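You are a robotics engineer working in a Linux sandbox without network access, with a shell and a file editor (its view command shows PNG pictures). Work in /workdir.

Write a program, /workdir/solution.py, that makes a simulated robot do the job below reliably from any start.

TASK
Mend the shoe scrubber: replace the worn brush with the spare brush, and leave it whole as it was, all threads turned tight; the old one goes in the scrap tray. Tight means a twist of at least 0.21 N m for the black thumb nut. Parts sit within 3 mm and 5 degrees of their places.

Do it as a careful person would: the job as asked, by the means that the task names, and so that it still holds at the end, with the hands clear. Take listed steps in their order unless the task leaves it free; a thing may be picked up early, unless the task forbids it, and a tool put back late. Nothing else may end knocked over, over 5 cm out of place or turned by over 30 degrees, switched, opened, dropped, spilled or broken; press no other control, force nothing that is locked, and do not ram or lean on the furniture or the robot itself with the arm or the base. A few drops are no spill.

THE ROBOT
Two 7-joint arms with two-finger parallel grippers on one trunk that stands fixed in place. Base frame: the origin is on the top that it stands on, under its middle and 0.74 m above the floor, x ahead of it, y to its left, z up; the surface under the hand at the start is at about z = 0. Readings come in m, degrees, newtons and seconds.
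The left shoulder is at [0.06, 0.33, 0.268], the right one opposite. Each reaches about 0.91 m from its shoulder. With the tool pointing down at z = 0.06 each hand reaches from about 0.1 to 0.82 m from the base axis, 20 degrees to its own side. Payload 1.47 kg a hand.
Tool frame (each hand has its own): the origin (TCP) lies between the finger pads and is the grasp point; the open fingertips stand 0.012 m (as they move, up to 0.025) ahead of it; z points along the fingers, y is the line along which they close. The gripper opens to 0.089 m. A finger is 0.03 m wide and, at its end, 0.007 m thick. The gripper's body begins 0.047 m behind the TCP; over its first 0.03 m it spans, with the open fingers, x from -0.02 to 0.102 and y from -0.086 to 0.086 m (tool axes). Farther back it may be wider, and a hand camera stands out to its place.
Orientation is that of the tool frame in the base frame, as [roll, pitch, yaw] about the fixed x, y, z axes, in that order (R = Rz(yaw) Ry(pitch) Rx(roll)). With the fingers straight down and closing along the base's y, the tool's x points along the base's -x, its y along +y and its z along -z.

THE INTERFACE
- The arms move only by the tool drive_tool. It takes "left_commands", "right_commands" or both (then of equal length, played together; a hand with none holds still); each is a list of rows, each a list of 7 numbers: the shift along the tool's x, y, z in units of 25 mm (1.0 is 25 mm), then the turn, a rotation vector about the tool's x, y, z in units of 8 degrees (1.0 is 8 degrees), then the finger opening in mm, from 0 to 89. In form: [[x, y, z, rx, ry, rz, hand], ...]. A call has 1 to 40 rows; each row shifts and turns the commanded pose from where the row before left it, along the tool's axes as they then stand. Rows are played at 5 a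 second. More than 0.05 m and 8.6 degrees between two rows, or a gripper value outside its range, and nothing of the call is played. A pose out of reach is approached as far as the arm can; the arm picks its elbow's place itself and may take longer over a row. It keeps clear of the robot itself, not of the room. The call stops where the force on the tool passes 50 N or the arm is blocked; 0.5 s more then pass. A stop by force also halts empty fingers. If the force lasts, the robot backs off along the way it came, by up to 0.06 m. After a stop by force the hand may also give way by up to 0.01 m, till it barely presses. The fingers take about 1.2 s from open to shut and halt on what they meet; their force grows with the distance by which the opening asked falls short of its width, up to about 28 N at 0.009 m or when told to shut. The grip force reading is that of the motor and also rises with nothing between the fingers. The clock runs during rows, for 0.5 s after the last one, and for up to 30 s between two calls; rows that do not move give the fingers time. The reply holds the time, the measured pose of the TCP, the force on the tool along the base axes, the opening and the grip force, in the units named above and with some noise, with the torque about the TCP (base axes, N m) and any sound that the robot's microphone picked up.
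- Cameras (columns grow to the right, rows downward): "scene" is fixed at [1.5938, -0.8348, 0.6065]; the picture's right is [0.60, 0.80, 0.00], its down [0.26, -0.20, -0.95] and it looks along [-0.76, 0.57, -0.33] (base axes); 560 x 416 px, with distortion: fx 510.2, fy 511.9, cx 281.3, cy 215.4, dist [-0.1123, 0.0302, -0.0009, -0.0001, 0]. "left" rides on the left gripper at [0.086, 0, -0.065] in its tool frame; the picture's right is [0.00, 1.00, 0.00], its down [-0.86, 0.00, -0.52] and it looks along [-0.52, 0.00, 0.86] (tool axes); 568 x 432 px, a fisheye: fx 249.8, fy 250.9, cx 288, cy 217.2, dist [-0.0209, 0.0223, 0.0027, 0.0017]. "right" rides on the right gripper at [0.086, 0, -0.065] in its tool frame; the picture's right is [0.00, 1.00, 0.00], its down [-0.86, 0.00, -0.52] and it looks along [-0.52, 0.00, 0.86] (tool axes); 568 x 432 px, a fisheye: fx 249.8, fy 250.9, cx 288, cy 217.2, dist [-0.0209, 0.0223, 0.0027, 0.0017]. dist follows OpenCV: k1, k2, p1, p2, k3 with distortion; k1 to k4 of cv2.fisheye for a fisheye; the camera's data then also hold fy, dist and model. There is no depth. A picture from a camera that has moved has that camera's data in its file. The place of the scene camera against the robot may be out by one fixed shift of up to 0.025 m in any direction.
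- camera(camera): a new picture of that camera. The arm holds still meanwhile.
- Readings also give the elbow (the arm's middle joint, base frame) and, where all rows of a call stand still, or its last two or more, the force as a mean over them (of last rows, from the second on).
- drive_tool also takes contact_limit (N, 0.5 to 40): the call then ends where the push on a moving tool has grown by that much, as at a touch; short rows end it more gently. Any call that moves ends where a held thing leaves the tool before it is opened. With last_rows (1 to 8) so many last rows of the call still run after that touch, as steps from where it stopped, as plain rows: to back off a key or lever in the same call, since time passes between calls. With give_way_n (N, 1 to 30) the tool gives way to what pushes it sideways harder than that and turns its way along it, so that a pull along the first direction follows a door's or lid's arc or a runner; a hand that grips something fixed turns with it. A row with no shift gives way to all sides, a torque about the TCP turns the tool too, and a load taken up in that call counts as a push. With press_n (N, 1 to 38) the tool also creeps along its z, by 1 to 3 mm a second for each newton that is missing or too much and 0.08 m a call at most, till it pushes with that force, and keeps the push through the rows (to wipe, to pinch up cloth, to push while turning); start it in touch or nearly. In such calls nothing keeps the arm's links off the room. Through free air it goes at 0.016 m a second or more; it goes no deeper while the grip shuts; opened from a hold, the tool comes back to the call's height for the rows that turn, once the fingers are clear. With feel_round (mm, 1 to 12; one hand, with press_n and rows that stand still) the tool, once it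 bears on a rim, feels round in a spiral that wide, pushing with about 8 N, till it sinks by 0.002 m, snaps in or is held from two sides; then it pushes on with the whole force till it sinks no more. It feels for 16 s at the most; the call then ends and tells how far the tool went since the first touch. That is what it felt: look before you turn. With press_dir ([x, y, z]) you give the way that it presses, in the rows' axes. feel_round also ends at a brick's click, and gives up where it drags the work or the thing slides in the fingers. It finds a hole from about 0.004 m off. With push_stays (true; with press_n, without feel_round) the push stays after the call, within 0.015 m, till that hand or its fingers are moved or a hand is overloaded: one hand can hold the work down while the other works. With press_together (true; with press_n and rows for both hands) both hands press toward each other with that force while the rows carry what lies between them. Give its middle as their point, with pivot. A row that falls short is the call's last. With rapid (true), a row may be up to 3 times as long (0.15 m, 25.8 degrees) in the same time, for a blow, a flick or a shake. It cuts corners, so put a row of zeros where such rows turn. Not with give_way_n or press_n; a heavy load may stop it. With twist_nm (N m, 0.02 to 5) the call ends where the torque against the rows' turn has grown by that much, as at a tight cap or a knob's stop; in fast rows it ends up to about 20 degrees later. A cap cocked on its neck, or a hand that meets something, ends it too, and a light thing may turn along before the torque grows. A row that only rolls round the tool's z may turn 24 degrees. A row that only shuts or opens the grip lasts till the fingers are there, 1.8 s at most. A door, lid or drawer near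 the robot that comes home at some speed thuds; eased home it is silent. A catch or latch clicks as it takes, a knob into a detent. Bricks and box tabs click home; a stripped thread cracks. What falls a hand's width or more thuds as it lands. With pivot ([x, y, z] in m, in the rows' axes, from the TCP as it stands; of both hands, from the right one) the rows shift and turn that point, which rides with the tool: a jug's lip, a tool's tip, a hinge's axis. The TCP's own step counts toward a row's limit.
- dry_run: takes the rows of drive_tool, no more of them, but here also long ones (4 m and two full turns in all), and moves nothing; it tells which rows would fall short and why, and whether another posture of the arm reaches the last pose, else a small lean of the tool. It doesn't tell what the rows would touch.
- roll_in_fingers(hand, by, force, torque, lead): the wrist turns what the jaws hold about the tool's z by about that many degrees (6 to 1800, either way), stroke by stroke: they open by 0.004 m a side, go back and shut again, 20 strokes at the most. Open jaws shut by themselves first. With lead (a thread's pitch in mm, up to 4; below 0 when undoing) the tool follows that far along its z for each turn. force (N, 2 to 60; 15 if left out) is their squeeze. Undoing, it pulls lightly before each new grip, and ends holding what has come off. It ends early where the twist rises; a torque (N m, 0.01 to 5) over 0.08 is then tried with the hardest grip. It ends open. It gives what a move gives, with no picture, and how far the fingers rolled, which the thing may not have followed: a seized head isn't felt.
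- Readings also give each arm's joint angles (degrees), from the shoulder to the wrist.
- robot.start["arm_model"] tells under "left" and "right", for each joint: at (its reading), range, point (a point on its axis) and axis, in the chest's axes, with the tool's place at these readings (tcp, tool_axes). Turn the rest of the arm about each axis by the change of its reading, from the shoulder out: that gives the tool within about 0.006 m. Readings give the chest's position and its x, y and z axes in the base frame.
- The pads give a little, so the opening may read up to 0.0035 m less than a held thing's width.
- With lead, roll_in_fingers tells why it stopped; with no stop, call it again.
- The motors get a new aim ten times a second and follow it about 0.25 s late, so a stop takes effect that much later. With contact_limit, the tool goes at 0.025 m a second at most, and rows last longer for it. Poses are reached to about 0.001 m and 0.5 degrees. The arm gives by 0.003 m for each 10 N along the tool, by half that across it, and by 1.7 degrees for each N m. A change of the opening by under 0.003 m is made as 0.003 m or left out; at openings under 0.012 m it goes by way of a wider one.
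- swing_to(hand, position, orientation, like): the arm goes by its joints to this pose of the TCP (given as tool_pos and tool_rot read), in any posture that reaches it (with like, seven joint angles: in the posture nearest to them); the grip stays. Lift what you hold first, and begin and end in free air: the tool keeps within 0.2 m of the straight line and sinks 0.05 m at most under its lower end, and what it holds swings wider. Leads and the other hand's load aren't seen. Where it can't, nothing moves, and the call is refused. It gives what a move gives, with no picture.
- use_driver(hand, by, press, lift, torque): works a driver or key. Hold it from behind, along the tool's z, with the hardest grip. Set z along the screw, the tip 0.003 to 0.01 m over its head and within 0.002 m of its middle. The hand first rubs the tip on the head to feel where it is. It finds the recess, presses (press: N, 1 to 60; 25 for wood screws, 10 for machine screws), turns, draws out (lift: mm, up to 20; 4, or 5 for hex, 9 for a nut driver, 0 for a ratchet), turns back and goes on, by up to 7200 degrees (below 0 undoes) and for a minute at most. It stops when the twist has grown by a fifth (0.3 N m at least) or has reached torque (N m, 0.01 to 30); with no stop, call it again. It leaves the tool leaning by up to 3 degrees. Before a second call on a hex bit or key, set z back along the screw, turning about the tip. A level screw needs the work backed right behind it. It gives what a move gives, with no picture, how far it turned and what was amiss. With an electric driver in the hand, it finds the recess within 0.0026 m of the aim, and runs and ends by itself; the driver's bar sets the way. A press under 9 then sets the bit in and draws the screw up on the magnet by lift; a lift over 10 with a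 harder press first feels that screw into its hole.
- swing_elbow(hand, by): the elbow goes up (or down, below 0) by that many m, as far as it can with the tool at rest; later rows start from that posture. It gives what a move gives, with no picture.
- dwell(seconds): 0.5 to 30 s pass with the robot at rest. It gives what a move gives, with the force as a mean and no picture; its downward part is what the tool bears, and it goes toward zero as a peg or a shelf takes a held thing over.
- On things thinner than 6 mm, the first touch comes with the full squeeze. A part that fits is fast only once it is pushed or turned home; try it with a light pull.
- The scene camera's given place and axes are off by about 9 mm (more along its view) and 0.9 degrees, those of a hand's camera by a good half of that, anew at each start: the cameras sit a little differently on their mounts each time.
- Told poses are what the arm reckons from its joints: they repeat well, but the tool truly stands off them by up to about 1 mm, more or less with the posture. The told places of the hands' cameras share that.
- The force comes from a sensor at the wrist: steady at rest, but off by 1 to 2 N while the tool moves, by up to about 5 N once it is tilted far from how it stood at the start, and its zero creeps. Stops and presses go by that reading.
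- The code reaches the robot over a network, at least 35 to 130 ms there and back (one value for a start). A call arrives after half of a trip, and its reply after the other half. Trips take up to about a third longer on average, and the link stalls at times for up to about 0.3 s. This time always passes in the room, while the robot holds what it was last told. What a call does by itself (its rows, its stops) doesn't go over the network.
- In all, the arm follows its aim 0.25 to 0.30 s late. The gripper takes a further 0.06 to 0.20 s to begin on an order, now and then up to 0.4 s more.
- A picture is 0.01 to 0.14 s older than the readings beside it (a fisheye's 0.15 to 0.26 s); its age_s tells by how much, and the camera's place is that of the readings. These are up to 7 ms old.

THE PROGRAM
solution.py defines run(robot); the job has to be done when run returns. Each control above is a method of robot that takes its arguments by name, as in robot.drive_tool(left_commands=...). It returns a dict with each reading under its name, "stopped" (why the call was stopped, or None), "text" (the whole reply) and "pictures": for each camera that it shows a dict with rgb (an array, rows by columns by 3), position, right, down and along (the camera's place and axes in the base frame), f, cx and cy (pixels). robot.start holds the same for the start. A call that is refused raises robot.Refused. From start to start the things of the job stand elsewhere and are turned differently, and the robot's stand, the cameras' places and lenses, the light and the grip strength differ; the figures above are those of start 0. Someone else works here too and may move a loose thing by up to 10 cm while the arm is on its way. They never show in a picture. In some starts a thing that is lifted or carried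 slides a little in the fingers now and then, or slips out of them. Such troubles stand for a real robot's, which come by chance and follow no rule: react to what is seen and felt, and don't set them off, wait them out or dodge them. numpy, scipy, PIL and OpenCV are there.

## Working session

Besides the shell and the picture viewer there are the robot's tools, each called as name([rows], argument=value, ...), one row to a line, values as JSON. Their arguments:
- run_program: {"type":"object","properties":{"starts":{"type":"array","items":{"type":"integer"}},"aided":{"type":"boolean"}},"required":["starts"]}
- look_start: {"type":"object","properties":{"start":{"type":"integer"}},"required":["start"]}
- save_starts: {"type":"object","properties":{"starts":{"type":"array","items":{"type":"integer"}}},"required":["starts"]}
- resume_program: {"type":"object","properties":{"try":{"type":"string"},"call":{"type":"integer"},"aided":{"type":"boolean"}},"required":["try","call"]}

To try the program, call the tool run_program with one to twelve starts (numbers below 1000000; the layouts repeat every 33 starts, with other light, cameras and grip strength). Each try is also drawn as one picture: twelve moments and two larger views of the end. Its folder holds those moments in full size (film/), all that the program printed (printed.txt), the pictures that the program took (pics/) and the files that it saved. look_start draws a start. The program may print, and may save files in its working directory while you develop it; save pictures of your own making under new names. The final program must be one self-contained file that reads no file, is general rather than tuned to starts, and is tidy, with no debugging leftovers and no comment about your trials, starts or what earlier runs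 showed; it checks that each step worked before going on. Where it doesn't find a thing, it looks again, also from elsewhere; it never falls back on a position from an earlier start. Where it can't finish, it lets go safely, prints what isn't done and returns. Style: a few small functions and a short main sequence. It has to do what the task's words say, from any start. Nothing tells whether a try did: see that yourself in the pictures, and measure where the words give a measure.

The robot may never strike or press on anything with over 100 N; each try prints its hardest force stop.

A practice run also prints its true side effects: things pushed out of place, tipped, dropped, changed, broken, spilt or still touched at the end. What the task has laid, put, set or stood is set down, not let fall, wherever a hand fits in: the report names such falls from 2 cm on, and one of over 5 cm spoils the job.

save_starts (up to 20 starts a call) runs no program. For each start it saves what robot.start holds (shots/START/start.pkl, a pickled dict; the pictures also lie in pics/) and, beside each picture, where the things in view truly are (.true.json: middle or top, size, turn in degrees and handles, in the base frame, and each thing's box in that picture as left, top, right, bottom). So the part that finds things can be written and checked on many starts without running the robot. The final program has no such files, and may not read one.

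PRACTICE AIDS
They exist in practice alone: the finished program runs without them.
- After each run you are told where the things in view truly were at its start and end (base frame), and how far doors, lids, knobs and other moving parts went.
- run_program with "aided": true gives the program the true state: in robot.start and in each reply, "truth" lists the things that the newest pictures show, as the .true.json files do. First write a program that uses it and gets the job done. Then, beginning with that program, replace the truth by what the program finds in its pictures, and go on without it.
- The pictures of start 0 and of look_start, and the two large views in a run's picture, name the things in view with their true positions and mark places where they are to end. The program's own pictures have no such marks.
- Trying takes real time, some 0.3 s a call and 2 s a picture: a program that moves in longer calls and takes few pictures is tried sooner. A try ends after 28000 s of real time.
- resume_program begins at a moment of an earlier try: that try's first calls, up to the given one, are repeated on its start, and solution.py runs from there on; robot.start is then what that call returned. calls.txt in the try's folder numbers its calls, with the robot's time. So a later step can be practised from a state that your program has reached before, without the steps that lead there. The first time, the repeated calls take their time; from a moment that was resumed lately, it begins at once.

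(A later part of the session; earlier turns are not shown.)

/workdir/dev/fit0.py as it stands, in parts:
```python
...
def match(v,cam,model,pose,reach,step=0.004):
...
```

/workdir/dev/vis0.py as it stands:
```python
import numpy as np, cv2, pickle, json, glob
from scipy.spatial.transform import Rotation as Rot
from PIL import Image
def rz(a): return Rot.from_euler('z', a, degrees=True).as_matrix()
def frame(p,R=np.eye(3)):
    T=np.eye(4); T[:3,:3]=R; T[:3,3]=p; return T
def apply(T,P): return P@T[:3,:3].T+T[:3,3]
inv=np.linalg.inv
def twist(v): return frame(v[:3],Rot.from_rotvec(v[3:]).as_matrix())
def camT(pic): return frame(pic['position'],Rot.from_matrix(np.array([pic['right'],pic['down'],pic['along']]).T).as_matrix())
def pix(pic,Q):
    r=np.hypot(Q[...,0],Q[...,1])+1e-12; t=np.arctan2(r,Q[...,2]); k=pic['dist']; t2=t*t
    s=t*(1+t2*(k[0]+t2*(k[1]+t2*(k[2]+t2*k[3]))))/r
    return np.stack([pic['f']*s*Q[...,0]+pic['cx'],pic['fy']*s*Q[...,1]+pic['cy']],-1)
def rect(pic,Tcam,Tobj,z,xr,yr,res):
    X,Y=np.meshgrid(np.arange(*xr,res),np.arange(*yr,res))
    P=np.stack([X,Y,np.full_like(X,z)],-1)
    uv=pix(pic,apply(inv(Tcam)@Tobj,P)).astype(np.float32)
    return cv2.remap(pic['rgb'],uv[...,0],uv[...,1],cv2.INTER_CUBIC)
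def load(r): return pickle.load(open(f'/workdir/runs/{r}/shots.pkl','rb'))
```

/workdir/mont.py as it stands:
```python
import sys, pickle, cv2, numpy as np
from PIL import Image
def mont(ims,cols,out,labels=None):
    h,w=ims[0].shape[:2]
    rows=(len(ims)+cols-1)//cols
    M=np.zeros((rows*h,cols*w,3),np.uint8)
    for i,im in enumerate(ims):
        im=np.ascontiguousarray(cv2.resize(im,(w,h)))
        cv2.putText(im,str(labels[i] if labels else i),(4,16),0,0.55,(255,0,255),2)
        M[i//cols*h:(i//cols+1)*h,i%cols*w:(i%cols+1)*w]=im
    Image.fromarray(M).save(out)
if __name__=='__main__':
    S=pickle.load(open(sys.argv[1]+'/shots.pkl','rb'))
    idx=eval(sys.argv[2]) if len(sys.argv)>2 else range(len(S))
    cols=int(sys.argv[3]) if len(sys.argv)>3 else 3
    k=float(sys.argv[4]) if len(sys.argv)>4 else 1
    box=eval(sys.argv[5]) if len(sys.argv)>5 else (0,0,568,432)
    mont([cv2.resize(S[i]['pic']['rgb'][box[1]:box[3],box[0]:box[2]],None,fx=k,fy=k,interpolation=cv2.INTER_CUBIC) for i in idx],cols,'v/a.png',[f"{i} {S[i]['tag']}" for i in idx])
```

run_program(starts=[0,8,20,29,2,4,5,13,16,23])

```text
start 0: the program ran to its end; ended at 11 s after 10 calls; force stops 0; side effects: none; picture: runs/010_start0/film.png
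truly, at the start (base frame, m): shoe scrubber base middle [0.596, -0.169, 0.048], turned 37.0 degrees; spare brush middle [0.242, 0.096, 0.027], turned -143.0 degrees; yellow sole brush middle [0.64, -0.228, 0.023], turned 37.0 degrees; yellow sole brush middle [0.551, -0.109, 0.023], turned 37.0 degrees; green side brush middle [0.524, -0.222, 0.052], turned -143.0 degrees; green side brush middle [0.667, -0.116, 0.052], turned 37.0 degrees; black thumb nut middle [0.509, -0.233, 0.093], turned 37.0 degrees; black thumb nut middle [0.682, -0.104, 0.094], turned 37.0 degrees; worn brush middle [0.596, -0.169, 0.023], turned 37.0 degrees; scrap top [0.85, 0.08, 0.004], turned 0.0 degrees; shoe scrubber leaflet middle [0.607, 0.258, 0.133], turned 0.0 degrees; brush rest middle [0.204, 0.05, 0.008], turned 7.0 degrees
truly, at the end (base frame, m): shoe scrubber base middle [0.596, -0.169, 0.048], turned 37.0 degrees; spare brush middle [0.242, 0.096, 0.027], turned -143.0 degrees; yellow sole brush middle [0.64, -0.228, 0.023], turned 37.0 degrees; yellow sole brush middle [0.551, -0.109, 0.023], turned 37.0 degrees; green side brush middle [0.524, -0.222, 0.052], turned -143.0 degrees; green side brush middle [0.667, -0.116, 0.052], turned 37.0 degrees; black thumb nut middle [0.509, -0.233, 0.093], turned 37.0 degrees; black thumb nut middle [0.682, -0.104, 0.094], turned 37.0 degrees; worn brush middle [0.596, -0.169, 0.023], turned 37.0 degrees; scrap top [0.85, 0.08, 0.004], turned 0.0 degrees; shoe scrubber leaflet middle [0.607, 0.258, 0.133], turned 0.0 degrees

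start 8: the program ran to its end; ended at 11 s after 10 calls; force stops 0; side effects: none; picture: runs/010_start8/film.png
truly, at the start (base frame, m): shoe scrubber base middle [0.539, -0.131, 0.048], turned 40.0 degrees; spare brush middle [0.248, 0.088, 0.025], turned 60.0 degrees; yellow sole brush middle [0.586, -0.188, 0.023], turned 40.0 degrees; yellow sole brush middle [0.491, -0.074, 0.023], turned 40.0 degrees; green side brush middle [0.471, -0.188, 0.052], turned -140.0 degrees; green side brush middle [0.607, -0.074, 0.052], turned 40.0 degrees; black thumb nut middle [0.456, -0.2, 0.093], turned 40.0 degrees; black thumb nut middle [0.621, -0.062, 0.094], turned 40.0 degrees; worn brush middle [0.539, -0.131, 0.023], turned 40.0 degrees; scrap top [0.878, 0.045, 0.004], turned 12.0 degrees; shoe scrubber leaflet middle [0.557, 0.258, 0.133], turned -1.0 degrees; brush rest middle [0.22, 0.055, 0.008], turned -17.0 degrees
truly, at the end (base frame, m): shoe scrubber base middle [0.539, -0.131, 0.048], turned 40.0 degrees; spare brush middle [0.248, 0.088, 0.025], turned 60.0 degrees; yellow sole brush middle [0.586, -0.188, 0.023], turned 40.0 degrees; yellow sole brush middle [0.491, -0.074, 0.023], turned 40.0 degrees; green side brush middle [0.471, -0.188, 0.052], turned -140.0 degrees; green side brush middle [0.607, -0.074, 0.052], turned 40.0 degrees; black thumb nut middle [0.456, -0.2, 0.093], turned 40.0 degrees; black thumb nut middle [0.621, -0.062, 0.094], turned 40.0 degrees; worn brush middle [0.539, -0.131, 0.023], turned 40.0 degrees; scrap top [0.878, 0.045, 0.004], turned 12.0 degrees; shoe scrubber leaflet middle [0.557, 0.258, 0.133], turned -1.0 degrees

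start 20: the program ran to its end; ended at 11 s after 10 calls; force stops 0; side effects: none; picture: runs/010_start20/film.png
truly, at the start (base frame, m): shoe scrubber base middle [0.185, 0.033, 0.048], turned -89.0 degrees; spare brush middle [0.394, 0.404, 0.023], turned -126.0 degrees; yellow sole brush middle [0.111, 0.031, 0.023], turned -89.0 degrees; yellow sole brush middle [0.259, 0.034, 0.023], turned -89.0 degrees; green side brush middle [0.183, 0.122, 0.052], turned 91.0 degrees; green side brush middle [0.187, -0.056, 0.052], turned -89.0 degrees; black thumb nut middle [0.183, 0.141, 0.093], turned -89.0 degrees; black thumb nut middle [0.187, -0.075, 0.094], turned -89.0 degrees; worn brush middle [0.185, 0.033, 0.023], turned -89.0 degrees; scrap top [0.387, -0.308, 0.004], turned -72.0 degrees; shoe scrubber leaflet middle [0.619, -0.013, 0.133], turned -88.0 degrees; scrap tray middle [0.387, -0.308, 0.018], turned -72.0 degrees; brush rest middle [0.429, 0.345, 0.008], turned -106.0 degrees
truly, at the end (base frame, m): shoe scrubber base middle [0.185, 0.033, 0.048], turned -89.0 degrees; spare brush middle [0.394, 0.404, 0.023], turned -126.0 degrees; yellow sole brush middle [0.111, 0.031, 0.023], turned -89.0 degrees; yellow sole brush middle [0.259, 0.034, 0.023], turned -89.0 degrees; green side brush middle [0.183, 0.122, 0.052], turned 91.0 degrees; green side brush middle [0.187, -0.056, 0.052], turned -89.0 degrees; black thumb nut middle [0.183, 0.141, 0.093], turned -89.0 degrees; black thumb nut middle [0.187, -0.075, 0.094], turned -89.0 degrees; worn brush middle [0.185, 0.033, 0.023], turned -89.0 degrees; scrap top [0.387, -0.308, 0.004], turned -72.0 degrees; brush rest middle [0.429, 0.345, 0.008], turned -106.0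 degrees; scrap tray middle [0.387, -0.308, 0.018], turned -72.0 degrees; shoe scrubber leaflet middle [0.619, -0.013, 0.133], turned -88.0 degrees

start 29: the program ran to its end; ended at 7 s after 10 calls; force stops 0; side effects: none; picture: runs/010_start29/film.png
truly, at the start (base frame, m): shoe scrubber base middle [0.181, 0.101, 0.048], turned -94.0 degrees; spare brush middle [0.262, 0.359, 0.026], turned -116.0 degrees; yellow sole brush middle [0.107, 0.106, 0.023], turned -94.0 degrees; yellow sole brush middle [0.255, 0.096, 0.023], turned -94.0 degrees; green side brush middle [0.187, 0.19, 0.052], turned 86.0 degrees; green side brush middle [0.175, 0.012, 0.052], turned -94.0 degrees; black thumb nut middle [0.188, 0.209, 0.093], turned -94.0 degrees; black thumb nut middle [0.174, -0.007, 0.094], turned -94.0 degrees; worn brush middle [0.181, 0.101, 0.023], turned -94.0 degrees; scrap top [0.417, -0.266, 0.004], turned -103.0 degrees; shoe scrubber leaflet middle [0.536, 0.105, 0.133], turned -95.0 degrees; brush rest middle [0.309, 0.371, 0.008], turned -60.0 degrees; scrap tray middle [0.417, -0.266, 0.018], turned -103.0 degrees
truly, at the end (base frame, m): shoe scrubber base middle [0.181, 0.101, 0.048], turned -94.0 degrees; spare brush middle [0.262, 0.359, 0.026], turned -116.0 degrees; yellow sole brush middle [0.107, 0.106, 0.023], turned -94.0 degrees; yellow sole brush middle [0.255, 0.096, 0.023], turned -94.0 degrees; green side brush middle [0.187, 0.19, 0.052], turned 86.0 degrees; green side brush middle [0.175, 0.012, 0.052], turned -94.0 degrees; black thumb nut middle [0.188, 0.209, 0.093], turned -94.0 degrees; black thumb nut middle [0.174, -0.007, 0.094], turned -94.0 degrees; worn brush middle [0.181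, 0.101, 0.023], turned -94.0 degrees; scrap top [0.417, -0.266, 0.004], turned -103.0 degrees; brush rest middle [0.309, 0.371, 0.008], turned -60.0 degrees; scrap tray middle [0.417, -0.266, 0.018], turned -103.0 degrees; shoe scrubber leaflet middle [0.536, 0.105, 0.133], turned -95.0 degrees

start 2: the program ran to its end; ended at 9 s after 10 calls; force stops 0; side effects: none; picture: runs/010_start2/film.png
truly, at the start (base frame, m): shoe scrubber base middle [0.324, 0.174, 0.048], turned -138.0 degrees; spare brush middle [0.4, 0.565, 0.025], turned -159.0 degrees; yellow sole brush middle [0.275, 0.229, 0.023], turned -138.0 degrees; yellow sole brush middle [0.373, 0.119, 0.023], turned -138.0 degrees; green side brush middle [0.391, 0.233, 0.052], turned 42.0 degrees; green side brush middle [0.257, 0.115, 0.052], turned -138.0 degrees; black thumb nut middle [0.405, 0.246, 0.093], turned -138.0 degrees; black thumb nut middle [0.243, 0.102, 0.094], turned -138.0 degrees; worn brush middle [0.324, 0.174, 0.023], turned -138.0 degrees; scrap top [0.422, -0.138, 0.004], turned -99.0 degrees; shoe scrubber leaflet middle [0.615, 0.146, 0.133], turned -89.0 degrees; scrap tray middle [0.422, -0.138, 0.018], turned -99.0 degrees; brush rest middle [0.378, 0.472, 0.008], turned -101.0 degrees
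truly, at the end (base frame, m): shoe scrubber base middle [0.324, 0.174, 0.048], turned -138.0 degrees; spare brush middle [0.4, 0.565, 0.025], turned -159.0 degrees; yellow sole brush middle [0.275, 0.229, 0.023], turned -138.0 degrees; yellow sole brush middle [0.373, 0.119, 0.023], turned -138.0 degrees; green side brush middle [0.391, 0.233, 0.052], turned 42.0 degrees; green side brush middle [0.257, 0.115, 0.052], turned -138.0 degrees; black thumb nut middle [0.405, 0.246, 0.093], turned -138.0 degrees; black thumb nut middle [0.243, 0.102, 0.094], turned -138.0 degrees; worn brush middle [0.324, 0.174, 0.023], turned -138.0 degrees; scrap top [0.422, -0.138, 0.004], turned -99.0 degrees; scrap tray middle [0.422, -0.138, 0.018], turned -99.0 degrees; brush rest middle [0.378, 0.472, 0.008], turned -101.0 degrees; shoe scrubber leaflet middle [0.615, 0.146, 0.133], turned -89.0 degrees

start 4: the program ran to its end; ended at 10 s after 10 calls; force stops 0; side effects: none; picture: runs/010_start4/film.png
truly, at the start (base frame, m): shoe scrubber base middle [0.223, 0.034, 0.048], turned -90.0 degrees; spare brush middle [0.374, 0.384, 0.028], turned 106.0 degrees; yellow sole brush middle [0.149, 0.034, 0.023], turned -90.0 degrees; yellow sole brush middle [0.297, 0.035, 0.023], turned -90.0 degrees; green side brush middle [0.223, 0.123, 0.052], turned 90.0 degrees; green side brush middle [0.223, -0.055, 0.052], turned -90.0 degrees; black thumb nut middle [0.222, 0.142, 0.093], turned -90.0 degrees; black thumb nut middle [0.223, -0.074, 0.094], turned -90.0 degrees; worn brush middle [0.223, 0.034, 0.023], turned -90.0 degrees; scrap top [0.367, -0.29, 0.004], turned -68.0 degrees; scrap tray middle [0.367, -0.29, 0.018], turned -68.0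 degrees; shoe scrubber leaflet middle [0.563, 0.134, 0.133], turned -94.0 degrees; brush rest middle [0.353, 0.31, 0.008], turned -93.0 degrees
truly, at the end (base frame, m): shoe scrubber base middle [0.223, 0.034, 0.048], turned -90.0 degrees; spare brush middle [0.374, 0.384, 0.028], turned 106.0 degrees; yellow sole brush middle [0.149, 0.034, 0.023], turned -90.0 degrees; yellow sole brush middle [0.297, 0.035, 0.023], turned -90.0 degrees; green side brush middle [0.223, 0.123, 0.052], turned 90.0 degrees; green side brush middle [0.223, -0.055, 0.052], turned -90.0 degrees; black thumb nut middle [0.222, 0.142, 0.093], turned -90.0 degrees; black thumb nut middle [0.223, -0.074, 0.094], turned -90.0 degrees; worn brush middle [0.223, 0.034, 0.023], turned -90.0 degrees; scrap top [0.367, -0.29, 0.004], turned -68.0 degrees; brush rest middle [0.353, 0.31, 0.008], turned -93.0 degrees; scrap tray middle [0.367, -0.29, 0.018], turned -68.0 degrees; shoe scrubber leaflet middle [0.563, 0.134, 0.133], turned -94.0 degrees

start 5: the program ran to its end; ended at 10 s after 10 calls; force stops 0; side effects: none; picture: runs/010_start5/film.png
truly, at the start (base frame, m): shoe scrubber base middle [0.232, 0.01, 0.048], turned -63.0 degrees; spare brush middle [0.403, 0.412, 0.029], turned 36.0 degrees; yellow sole brush middle [0.166, -0.023, 0.023], turned -63.0 degrees; yellow sole brush middle [0.298, 0.044, 0.023], turned -63.0 degrees; green side brush middle [0.192, 0.09, 0.052], turned 117.0 degrees; green side brush middle [0.272, -0.069, 0.052], turned -63.0 degrees; black thumb nut middle [0.183, 0.107, 0.093], turned -63.0 degrees; black thumb nut middle [0.281, -0.086, 0.094], turned -63.0 degrees; worn brush middle [0.232, 0.01,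 0.023], turned -63.0 degrees; scrap top [0.442, -0.343, 0.004], turned -83.0 degrees; shoe scrubber leaflet middle [0.623, 0.036, 0.133], turned -93.0 degrees; scrap tray middle [0.442, -0.343, 0.018], turned -83.0 degrees; brush rest middle [0.381, 0.338, 0.008], turned -86.0 degrees
truly, at the end (base frame, m): shoe scrubber base middle [0.232, 0.01, 0.048], turned -63.0 degrees; spare brush middle [0.403, 0.412, 0.029], turned 36.0 degrees; yellow sole brush middle [0.166, -0.023, 0.023], turned -63.0 degrees; yellow sole brush middle [0.298, 0.044, 0.023], turned -63.0 degrees; green side brush middle [0.192, 0.09, 0.052], turned 117.0 degrees; green side brush middle [0.272, -0.069, 0.052], turned -63.0 degrees; black thumb nut middle [0.183, 0.107, 0.093], turned -63.0 degrees; black thumb nut middle [0.281, -0.086, 0.094], turned -63.0 degrees; worn brush middle [0.232, 0.01, 0.023], turned -63.0 degrees; scrap top [0.442, -0.343, 0.004], turned -83.0 degrees; brush rest middle [0.381, 0.338, 0.008], turned -86.0 degrees; scrap tray middle [0.442, -0.343, 0.018], turned -83.0 degrees

start 13: the program ran to its end; ended at 11 s after 10 calls; force stops 0; side effects: none; picture: runs/010_start13/film.png
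truly, at the start (base frame, m): shoe scrubber base middle [0.221, 0.018, 0.048], turned -117.0 degrees; spare brush middle [0.435, 0.345, 0.024], turned 10.0 degrees; yellow sole brush middle [0.155, 0.051, 0.023], turned -117.0 degrees; yellow sole brush middle [0.287, -0.016, 0.023], turned -117.0 degrees; green side brush middle [0.261, 0.097, 0.052], turned 63.0 degrees; green side brush middle [0.181, -0.062, 0.052], turned -117.0 degrees; black thumb nut middle [0.27, 0.114, 0.093], turned -117.0 degrees; black thumb nut middle [0.172, -0.079, 0.094], turned -117.0 degrees; worn brush middle [0.221, 0.018, 0.023], turned -117.0 degrees; scrap top [0.39, -0.327, 0.004], turned -90.0 degrees; shoe scrubber leaflet middle [0.613, 0.015, 0.133], turned -92.0 degrees; scrap tray middle [0.39, -0.327, 0.018], turned -90.0 degrees; brush rest middle [0.392, 0.354, 0.008], turned -88.0 degrees
truly, at the end (base frame, m): shoe scrubber base middle [0.221, 0.018, 0.048], turned -117.0 degrees; spare brush middle [0.435, 0.345, 0.024], turned 10.0 degrees; yellow sole brush middle [0.155, 0.051, 0.023], turned -117.0 degrees; yellow sole brush middle [0.287, -0.016, 0.023], turned -117.0 degrees; green side brush middle [0.261, 0.097, 0.052], turned 63.0 degrees; green side brush middle [0.181, -0.062, 0.052], turned -117.0 degrees; black thumb nut middle [0.27, 0.114, 0.093], turned -117.0 degrees; black thumb nut middle [0.172, -0.079, 0.094], turned -117.0 degrees; worn brush middle [0.221, 0.018, 0.023], turned -117.0 degrees; scrap top [0.39, -0.327, 0.004], turned -90.0 degrees; brush rest middle [0.392, 0.354, 0.008], turned -88.0 degrees; scrap tray middle [0.39, -0.327, 0.018], turned -90.0 degrees; shoe scrubber leaflet middle [0.613, 0.015, 0.133], turned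 -92.0 degrees

start 16: the program ran to its end; ended at 8 s after 10 calls; force stops 0; side effects: none; picture: runs/010_start16/film.png
truly, at the start (base frame, m): shoe scrubber base middle [0.224, 0.097, 0.048], turned -107.0 degrees; spare brush middle [0.374, 0.502, 0.025], turned -83.0 degrees; yellow sole brush middle [0.153, 0.119, 0.023], turned -107.0 degrees; yellow sole brush middle [0.294, 0.075, 0.023], turned -107.0 degrees; green side brush middle [0.25, 0.182, 0.052], turned 73.0 degrees; green side brush middle [0.197, 0.012, 0.052], turned -107.0 degrees; black thumb nut middle [0.256, 0.2, 0.093], turned -107.0 degrees; black thumb nut middle [0.191, -0.006, 0.094], turned -107.0 degrees; worn brush middle [0.224, 0.097, 0.023], turned -107.0 degrees; scrap top [0.412, -0.219, 0.004], turned -95.0 degrees; brush rest middle [0.307, 0.444, 0.008], turned -112.0 degrees; shoe scrubber leaflet middle [0.57, 0.144, 0.133], turned -86.0 degrees; scrap tray middle [0.412, -0.219, 0.018], turned -95.0 degrees
truly, at the end (base frame, m): shoe scrubber base middle [0.224, 0.097, 0.048], turned -107.0 degrees; spare brush middle [0.374, 0.502, 0.025], turned -83.0 degrees; yellow sole brush middle [0.153, 0.119, 0.023], turned -107.0 degrees; yellow sole brush middle [0.294, 0.075, 0.023], turned -107.0 degrees; green side brush middle [0.25, 0.182, 0.052], turned 73.0 degrees; green side brush middle [0.197, 0.012, 0.052], turned -107.0 degrees; black thumb nut middle [0.256, 0.2, 0.093], turned -107.0 degrees; black thumb nut middle [0.191, -0.006, 0.094], turned -107.0 degrees; worn brush middle [0.224, 0.097, 0.023], turned -107.0 degrees; scrap top [0.412, -0.219, 0.004], turned -95.0 degrees; scrap tray middle [0.412, -0.219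, 0.018], turned -95.0 degrees; brush rest middle [0.307, 0.444, 0.008], turned -112.0 degrees; shoe scrubber leaflet middle [0.57, 0.144, 0.133], turned -86.0 degrees

start 23: the program ran to its end; ended at 7 s after 10 calls; force stops 0; side effects: none; picture: runs/010_start23/film.png
truly, at the start (base frame, m): shoe scrubber base middle [0.211, 0.118, 0.048], turned -82.0 degrees; spare brush middle [0.373, 0.415, 0.03], turned -160.0 degrees; yellow sole brush middle [0.138, 0.108, 0.023], turned -82.0 degrees; yellow sole brush middle [0.284, 0.129, 0.023], turned -82.0 degrees; green side brush middle [0.199, 0.206, 0.052], turned 98.0 degrees; green side brush middle [0.224, 0.03, 0.052], turned -82.0 degrees; black thumb nut middle [0.196, 0.225, 0.093], turned -82.0 degrees; black thumb nut middle [0.226, 0.011, 0.094], turned -82.0 degrees; worn brush middle [0.211, 0.118, 0.023], turned -82.0 degrees; scrap top [0.389, -0.218, 0.004], turned -114.0 degrees; brush rest middle [0.381, 0.453, 0.008], turned -109.0 degrees; scrap tray middle [0.389, -0.218, 0.018], turned -114.0 degrees; shoe scrubber leaflet middle [0.626, 0.136, 0.133], turned -93.0 degrees
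truly, at the end (base frame, m): shoe scrubber base middle [0.211, 0.118, 0.048], turned -82.0 degrees; spare brush middle [0.373, 0.415, 0.03], turned -160.0 degrees; yellow sole brush middle [0.138, 0.108, 0.023], turned -82.0 degrees; yellow sole brush middle [0.284, 0.129, 0.023], turned -82.0 degrees; green side brush middle [0.199, 0.206, 0.052], turned 98.0 degrees; green side brush middle [0.224, 0.03, 0.052], turned -82.0 degrees; black thumb nut middle [0.196, 0.225, 0.093], turned -82.0 degrees; black thumb nut middle [0.226, 0.011, 0.094], turned -82.0 degrees; worn brush middle [0.211, 0.118, 0.023], turned -82.0 degrees; scrap top [0.389, -0.218, 0.004], turned -114.0 degrees; scrap tray middle [0.389, -0.218, 0.018], turned -114.0 degrees; brush rest middle [0.381, 0.453, 0.008], turned -109.0 degrees; shoe scrubber leaflet middle [0.626, 0.136, 0.133], turned -93.0 degrees
```

```bash
cd /workdir; cat runs/010_start20/log.txt | cut -c1-200; python3 mont.py runs/010_start20 "range(3,9)" 3 0.9
```

```text
 t 5.1 [0.3598, 0.3604, 0.3599] [-179.9, 0.1, 125.6] F [-0.1, 0.0, -0.1] T [0.0, -0.02, -0.01] w 0.0888 0.1 q [-31, -36, 17, 126, 10, 89, 108] stop None
 t 5.1 [0.36, -0.22, 0.36] [180.0, 0.0, 140.2] F [0.3, 0.3, 0.3] T [-0.03, 0.05, 0.0] w 0.0888 0.1 q [50, -33, -21, 123, -11, 88, -108] stop None
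 t 7.7 [0.3602, 0.3596, 0.36] [-179.9, -0.1, 5.9] F [-0.1, 0.0, 0.2] T [0.0, -0.02, -0.02] w 0.0888 0.0 q [-1, -34, -3, 126, -2, 88, 2] stop None
 t 7.7 [0.3602, -0.2198, 0.3602] [180.0, 0.3, 20.1] F [0.3, 0.0, 0.5] T [0.01, 0.05, -0.01] w 0.0888 0.0 q [22, -30, -1, 123, -1, 87, 1] stop None
 t 10.3 [0.3597, 0.3612, 0.3602] [180.0, -0.1, -114.4] F [0.0, 0.1, 0.1] T [-0.02, -0.02, -0.02] w 0.0888 0.0 q [28, -38, -23, 125, -14, 90, -104] stop None
 t 10.3 [0.3602, -0.2195, 0.3604] [-179.8, 0.0, -100.0] F [0.3, -0.1, 0.0] T [0.04, 0.05, 0.0] w 0.0888 0.1 q [-5, -32, 18, 123, 9, 88, 110] stop None
```

View /workdir/v/a.png

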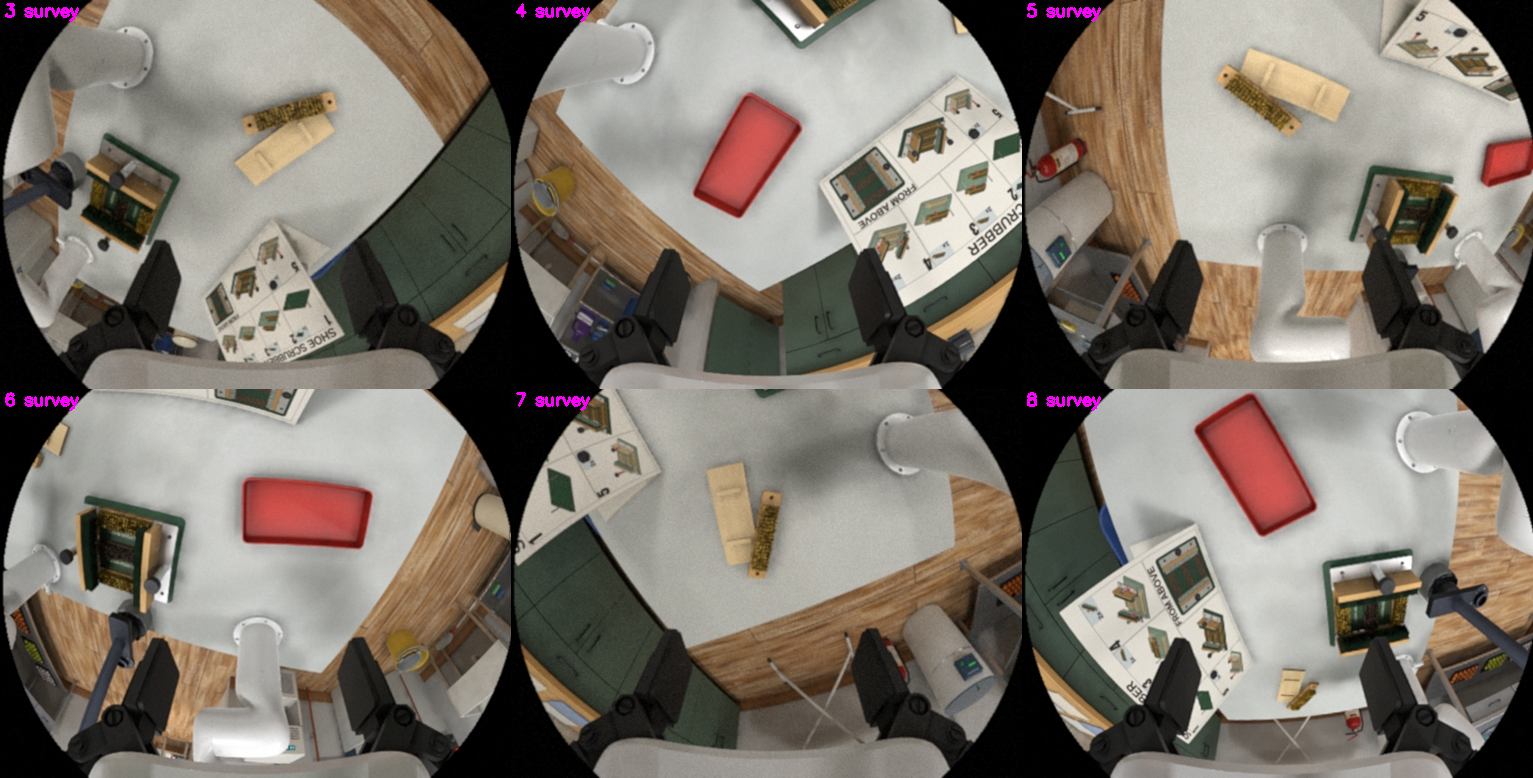

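```bash
cd /workdir/dev; cat > t2.py <<'EOF'
import sys; sys.path.insert(0,'/workdir')
from fit0 import *
from mont import mont
import re
TR={}
for l in open('/workdir/all_true.txt'):
    if l[0].isdigit(): k=int(l.split()[0]); TR[k]={}
    else:
        m=re.match(r'\s+(.*?) (\(.*?\)) (\[.*?\]) (\S+) (\S+)',l); TR[k].setdefault(m[1],[]).append((eval(m[2]),float(m[4]),eval(m[5])))
pickle.dump(TR,open('TR.pkl','wb'))
ims=[]
S=load('010_start20'); S2=load('010_start29')
for s,box in ((S[6],(40,200,260,400)),(S[8],(380,130,568,330)),(S[3],(0,120,200,300)),(S2[6],(40,200,260,400))):
    pic=s['pic']; k=3
    im=cv2.resize(pic['rgb'],None,fx=k,fy=k,interpolation=cv2.INTER_CUBIC); im=np.clip((im/255.)**0.6*255,0,255).astype(np.uint8)
    for z in (0,0.05,0.1,0.15,0.2,0.3):
        P=np.array([[x,y,z] for x,y in ((.06,.04),(.06,-.04),(-.04,-.04),(-.04,.04))])
        uv=(pix(pic,apply(inv(camT(pic)),P))*k).astype(np.int32)
        cv2.polylines(im,[uv],True,(255,int(z*800),0),1)
    ims.append(cv2.resize(im[box[1]*k:box[3]*k,box[0]*k:box[2]*k],(600,560)))
mont(ims,2,'/workdir/v/a.png')
ims=[]
for st in (20,0,8,29):
    c,yaw,_=TR[st]['shoe scrubber leaflet'][0]
    T=frame([*c[:2],0],rz(yaw))@frame([0,-0.0965,0],Rot.from_euler('x',65,degrees=True).as_matrix())
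    for i in (4,8):
        pic=load(f'010_start{st}')[i]['pic']
        ims.append(rect(pic,camT(pic),T,0,(-.25,.25),(-.03,.33),0.0015)[::-1])
mont(ims,4,'/workdir/v/b.png')
EOF
python3 t2.py
```

```text
(no output)
```

View /workdir/v/a.png

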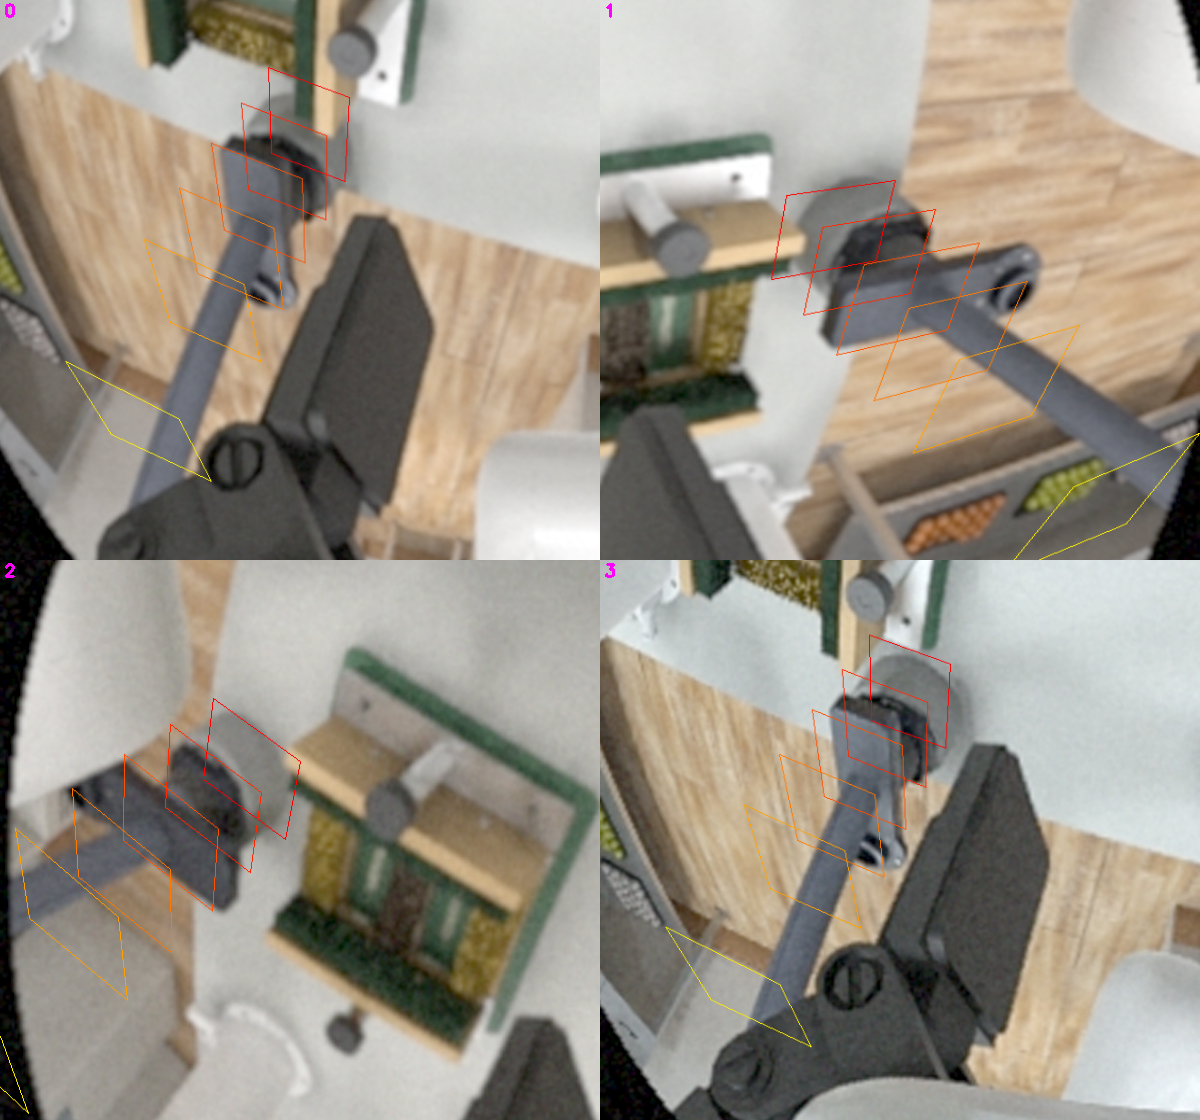

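View /workdir/v/b.png

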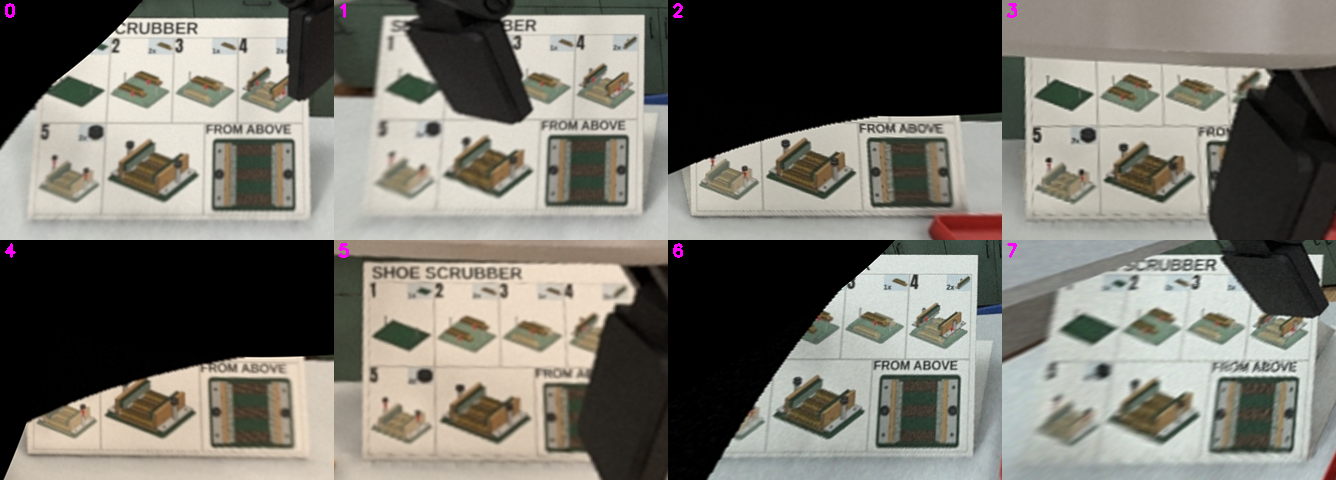

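```bash
cd /workdir; python3 - <<'EOF'
from dev.vis0 import *
from mont import mont
A=load('007_start1'); B=load('008_start2'); C=load('008_start7'); D=load('008_start0')
ims=[A[i]['pic']['rgb'] for i in (14,19,21,22,5,0)]+[B[11]['pic']['rgb'],C[14]['pic']['rgb'],D[9]['pic']['rgb']]
mont([cv2.resize(im[0:360,84:484],None,fx=1.25,fy=1.25,interpolation=cv2.INTER_CUBIC) for im in ims],3,'v/a.png')
EOF
```

```text
(no output)
```

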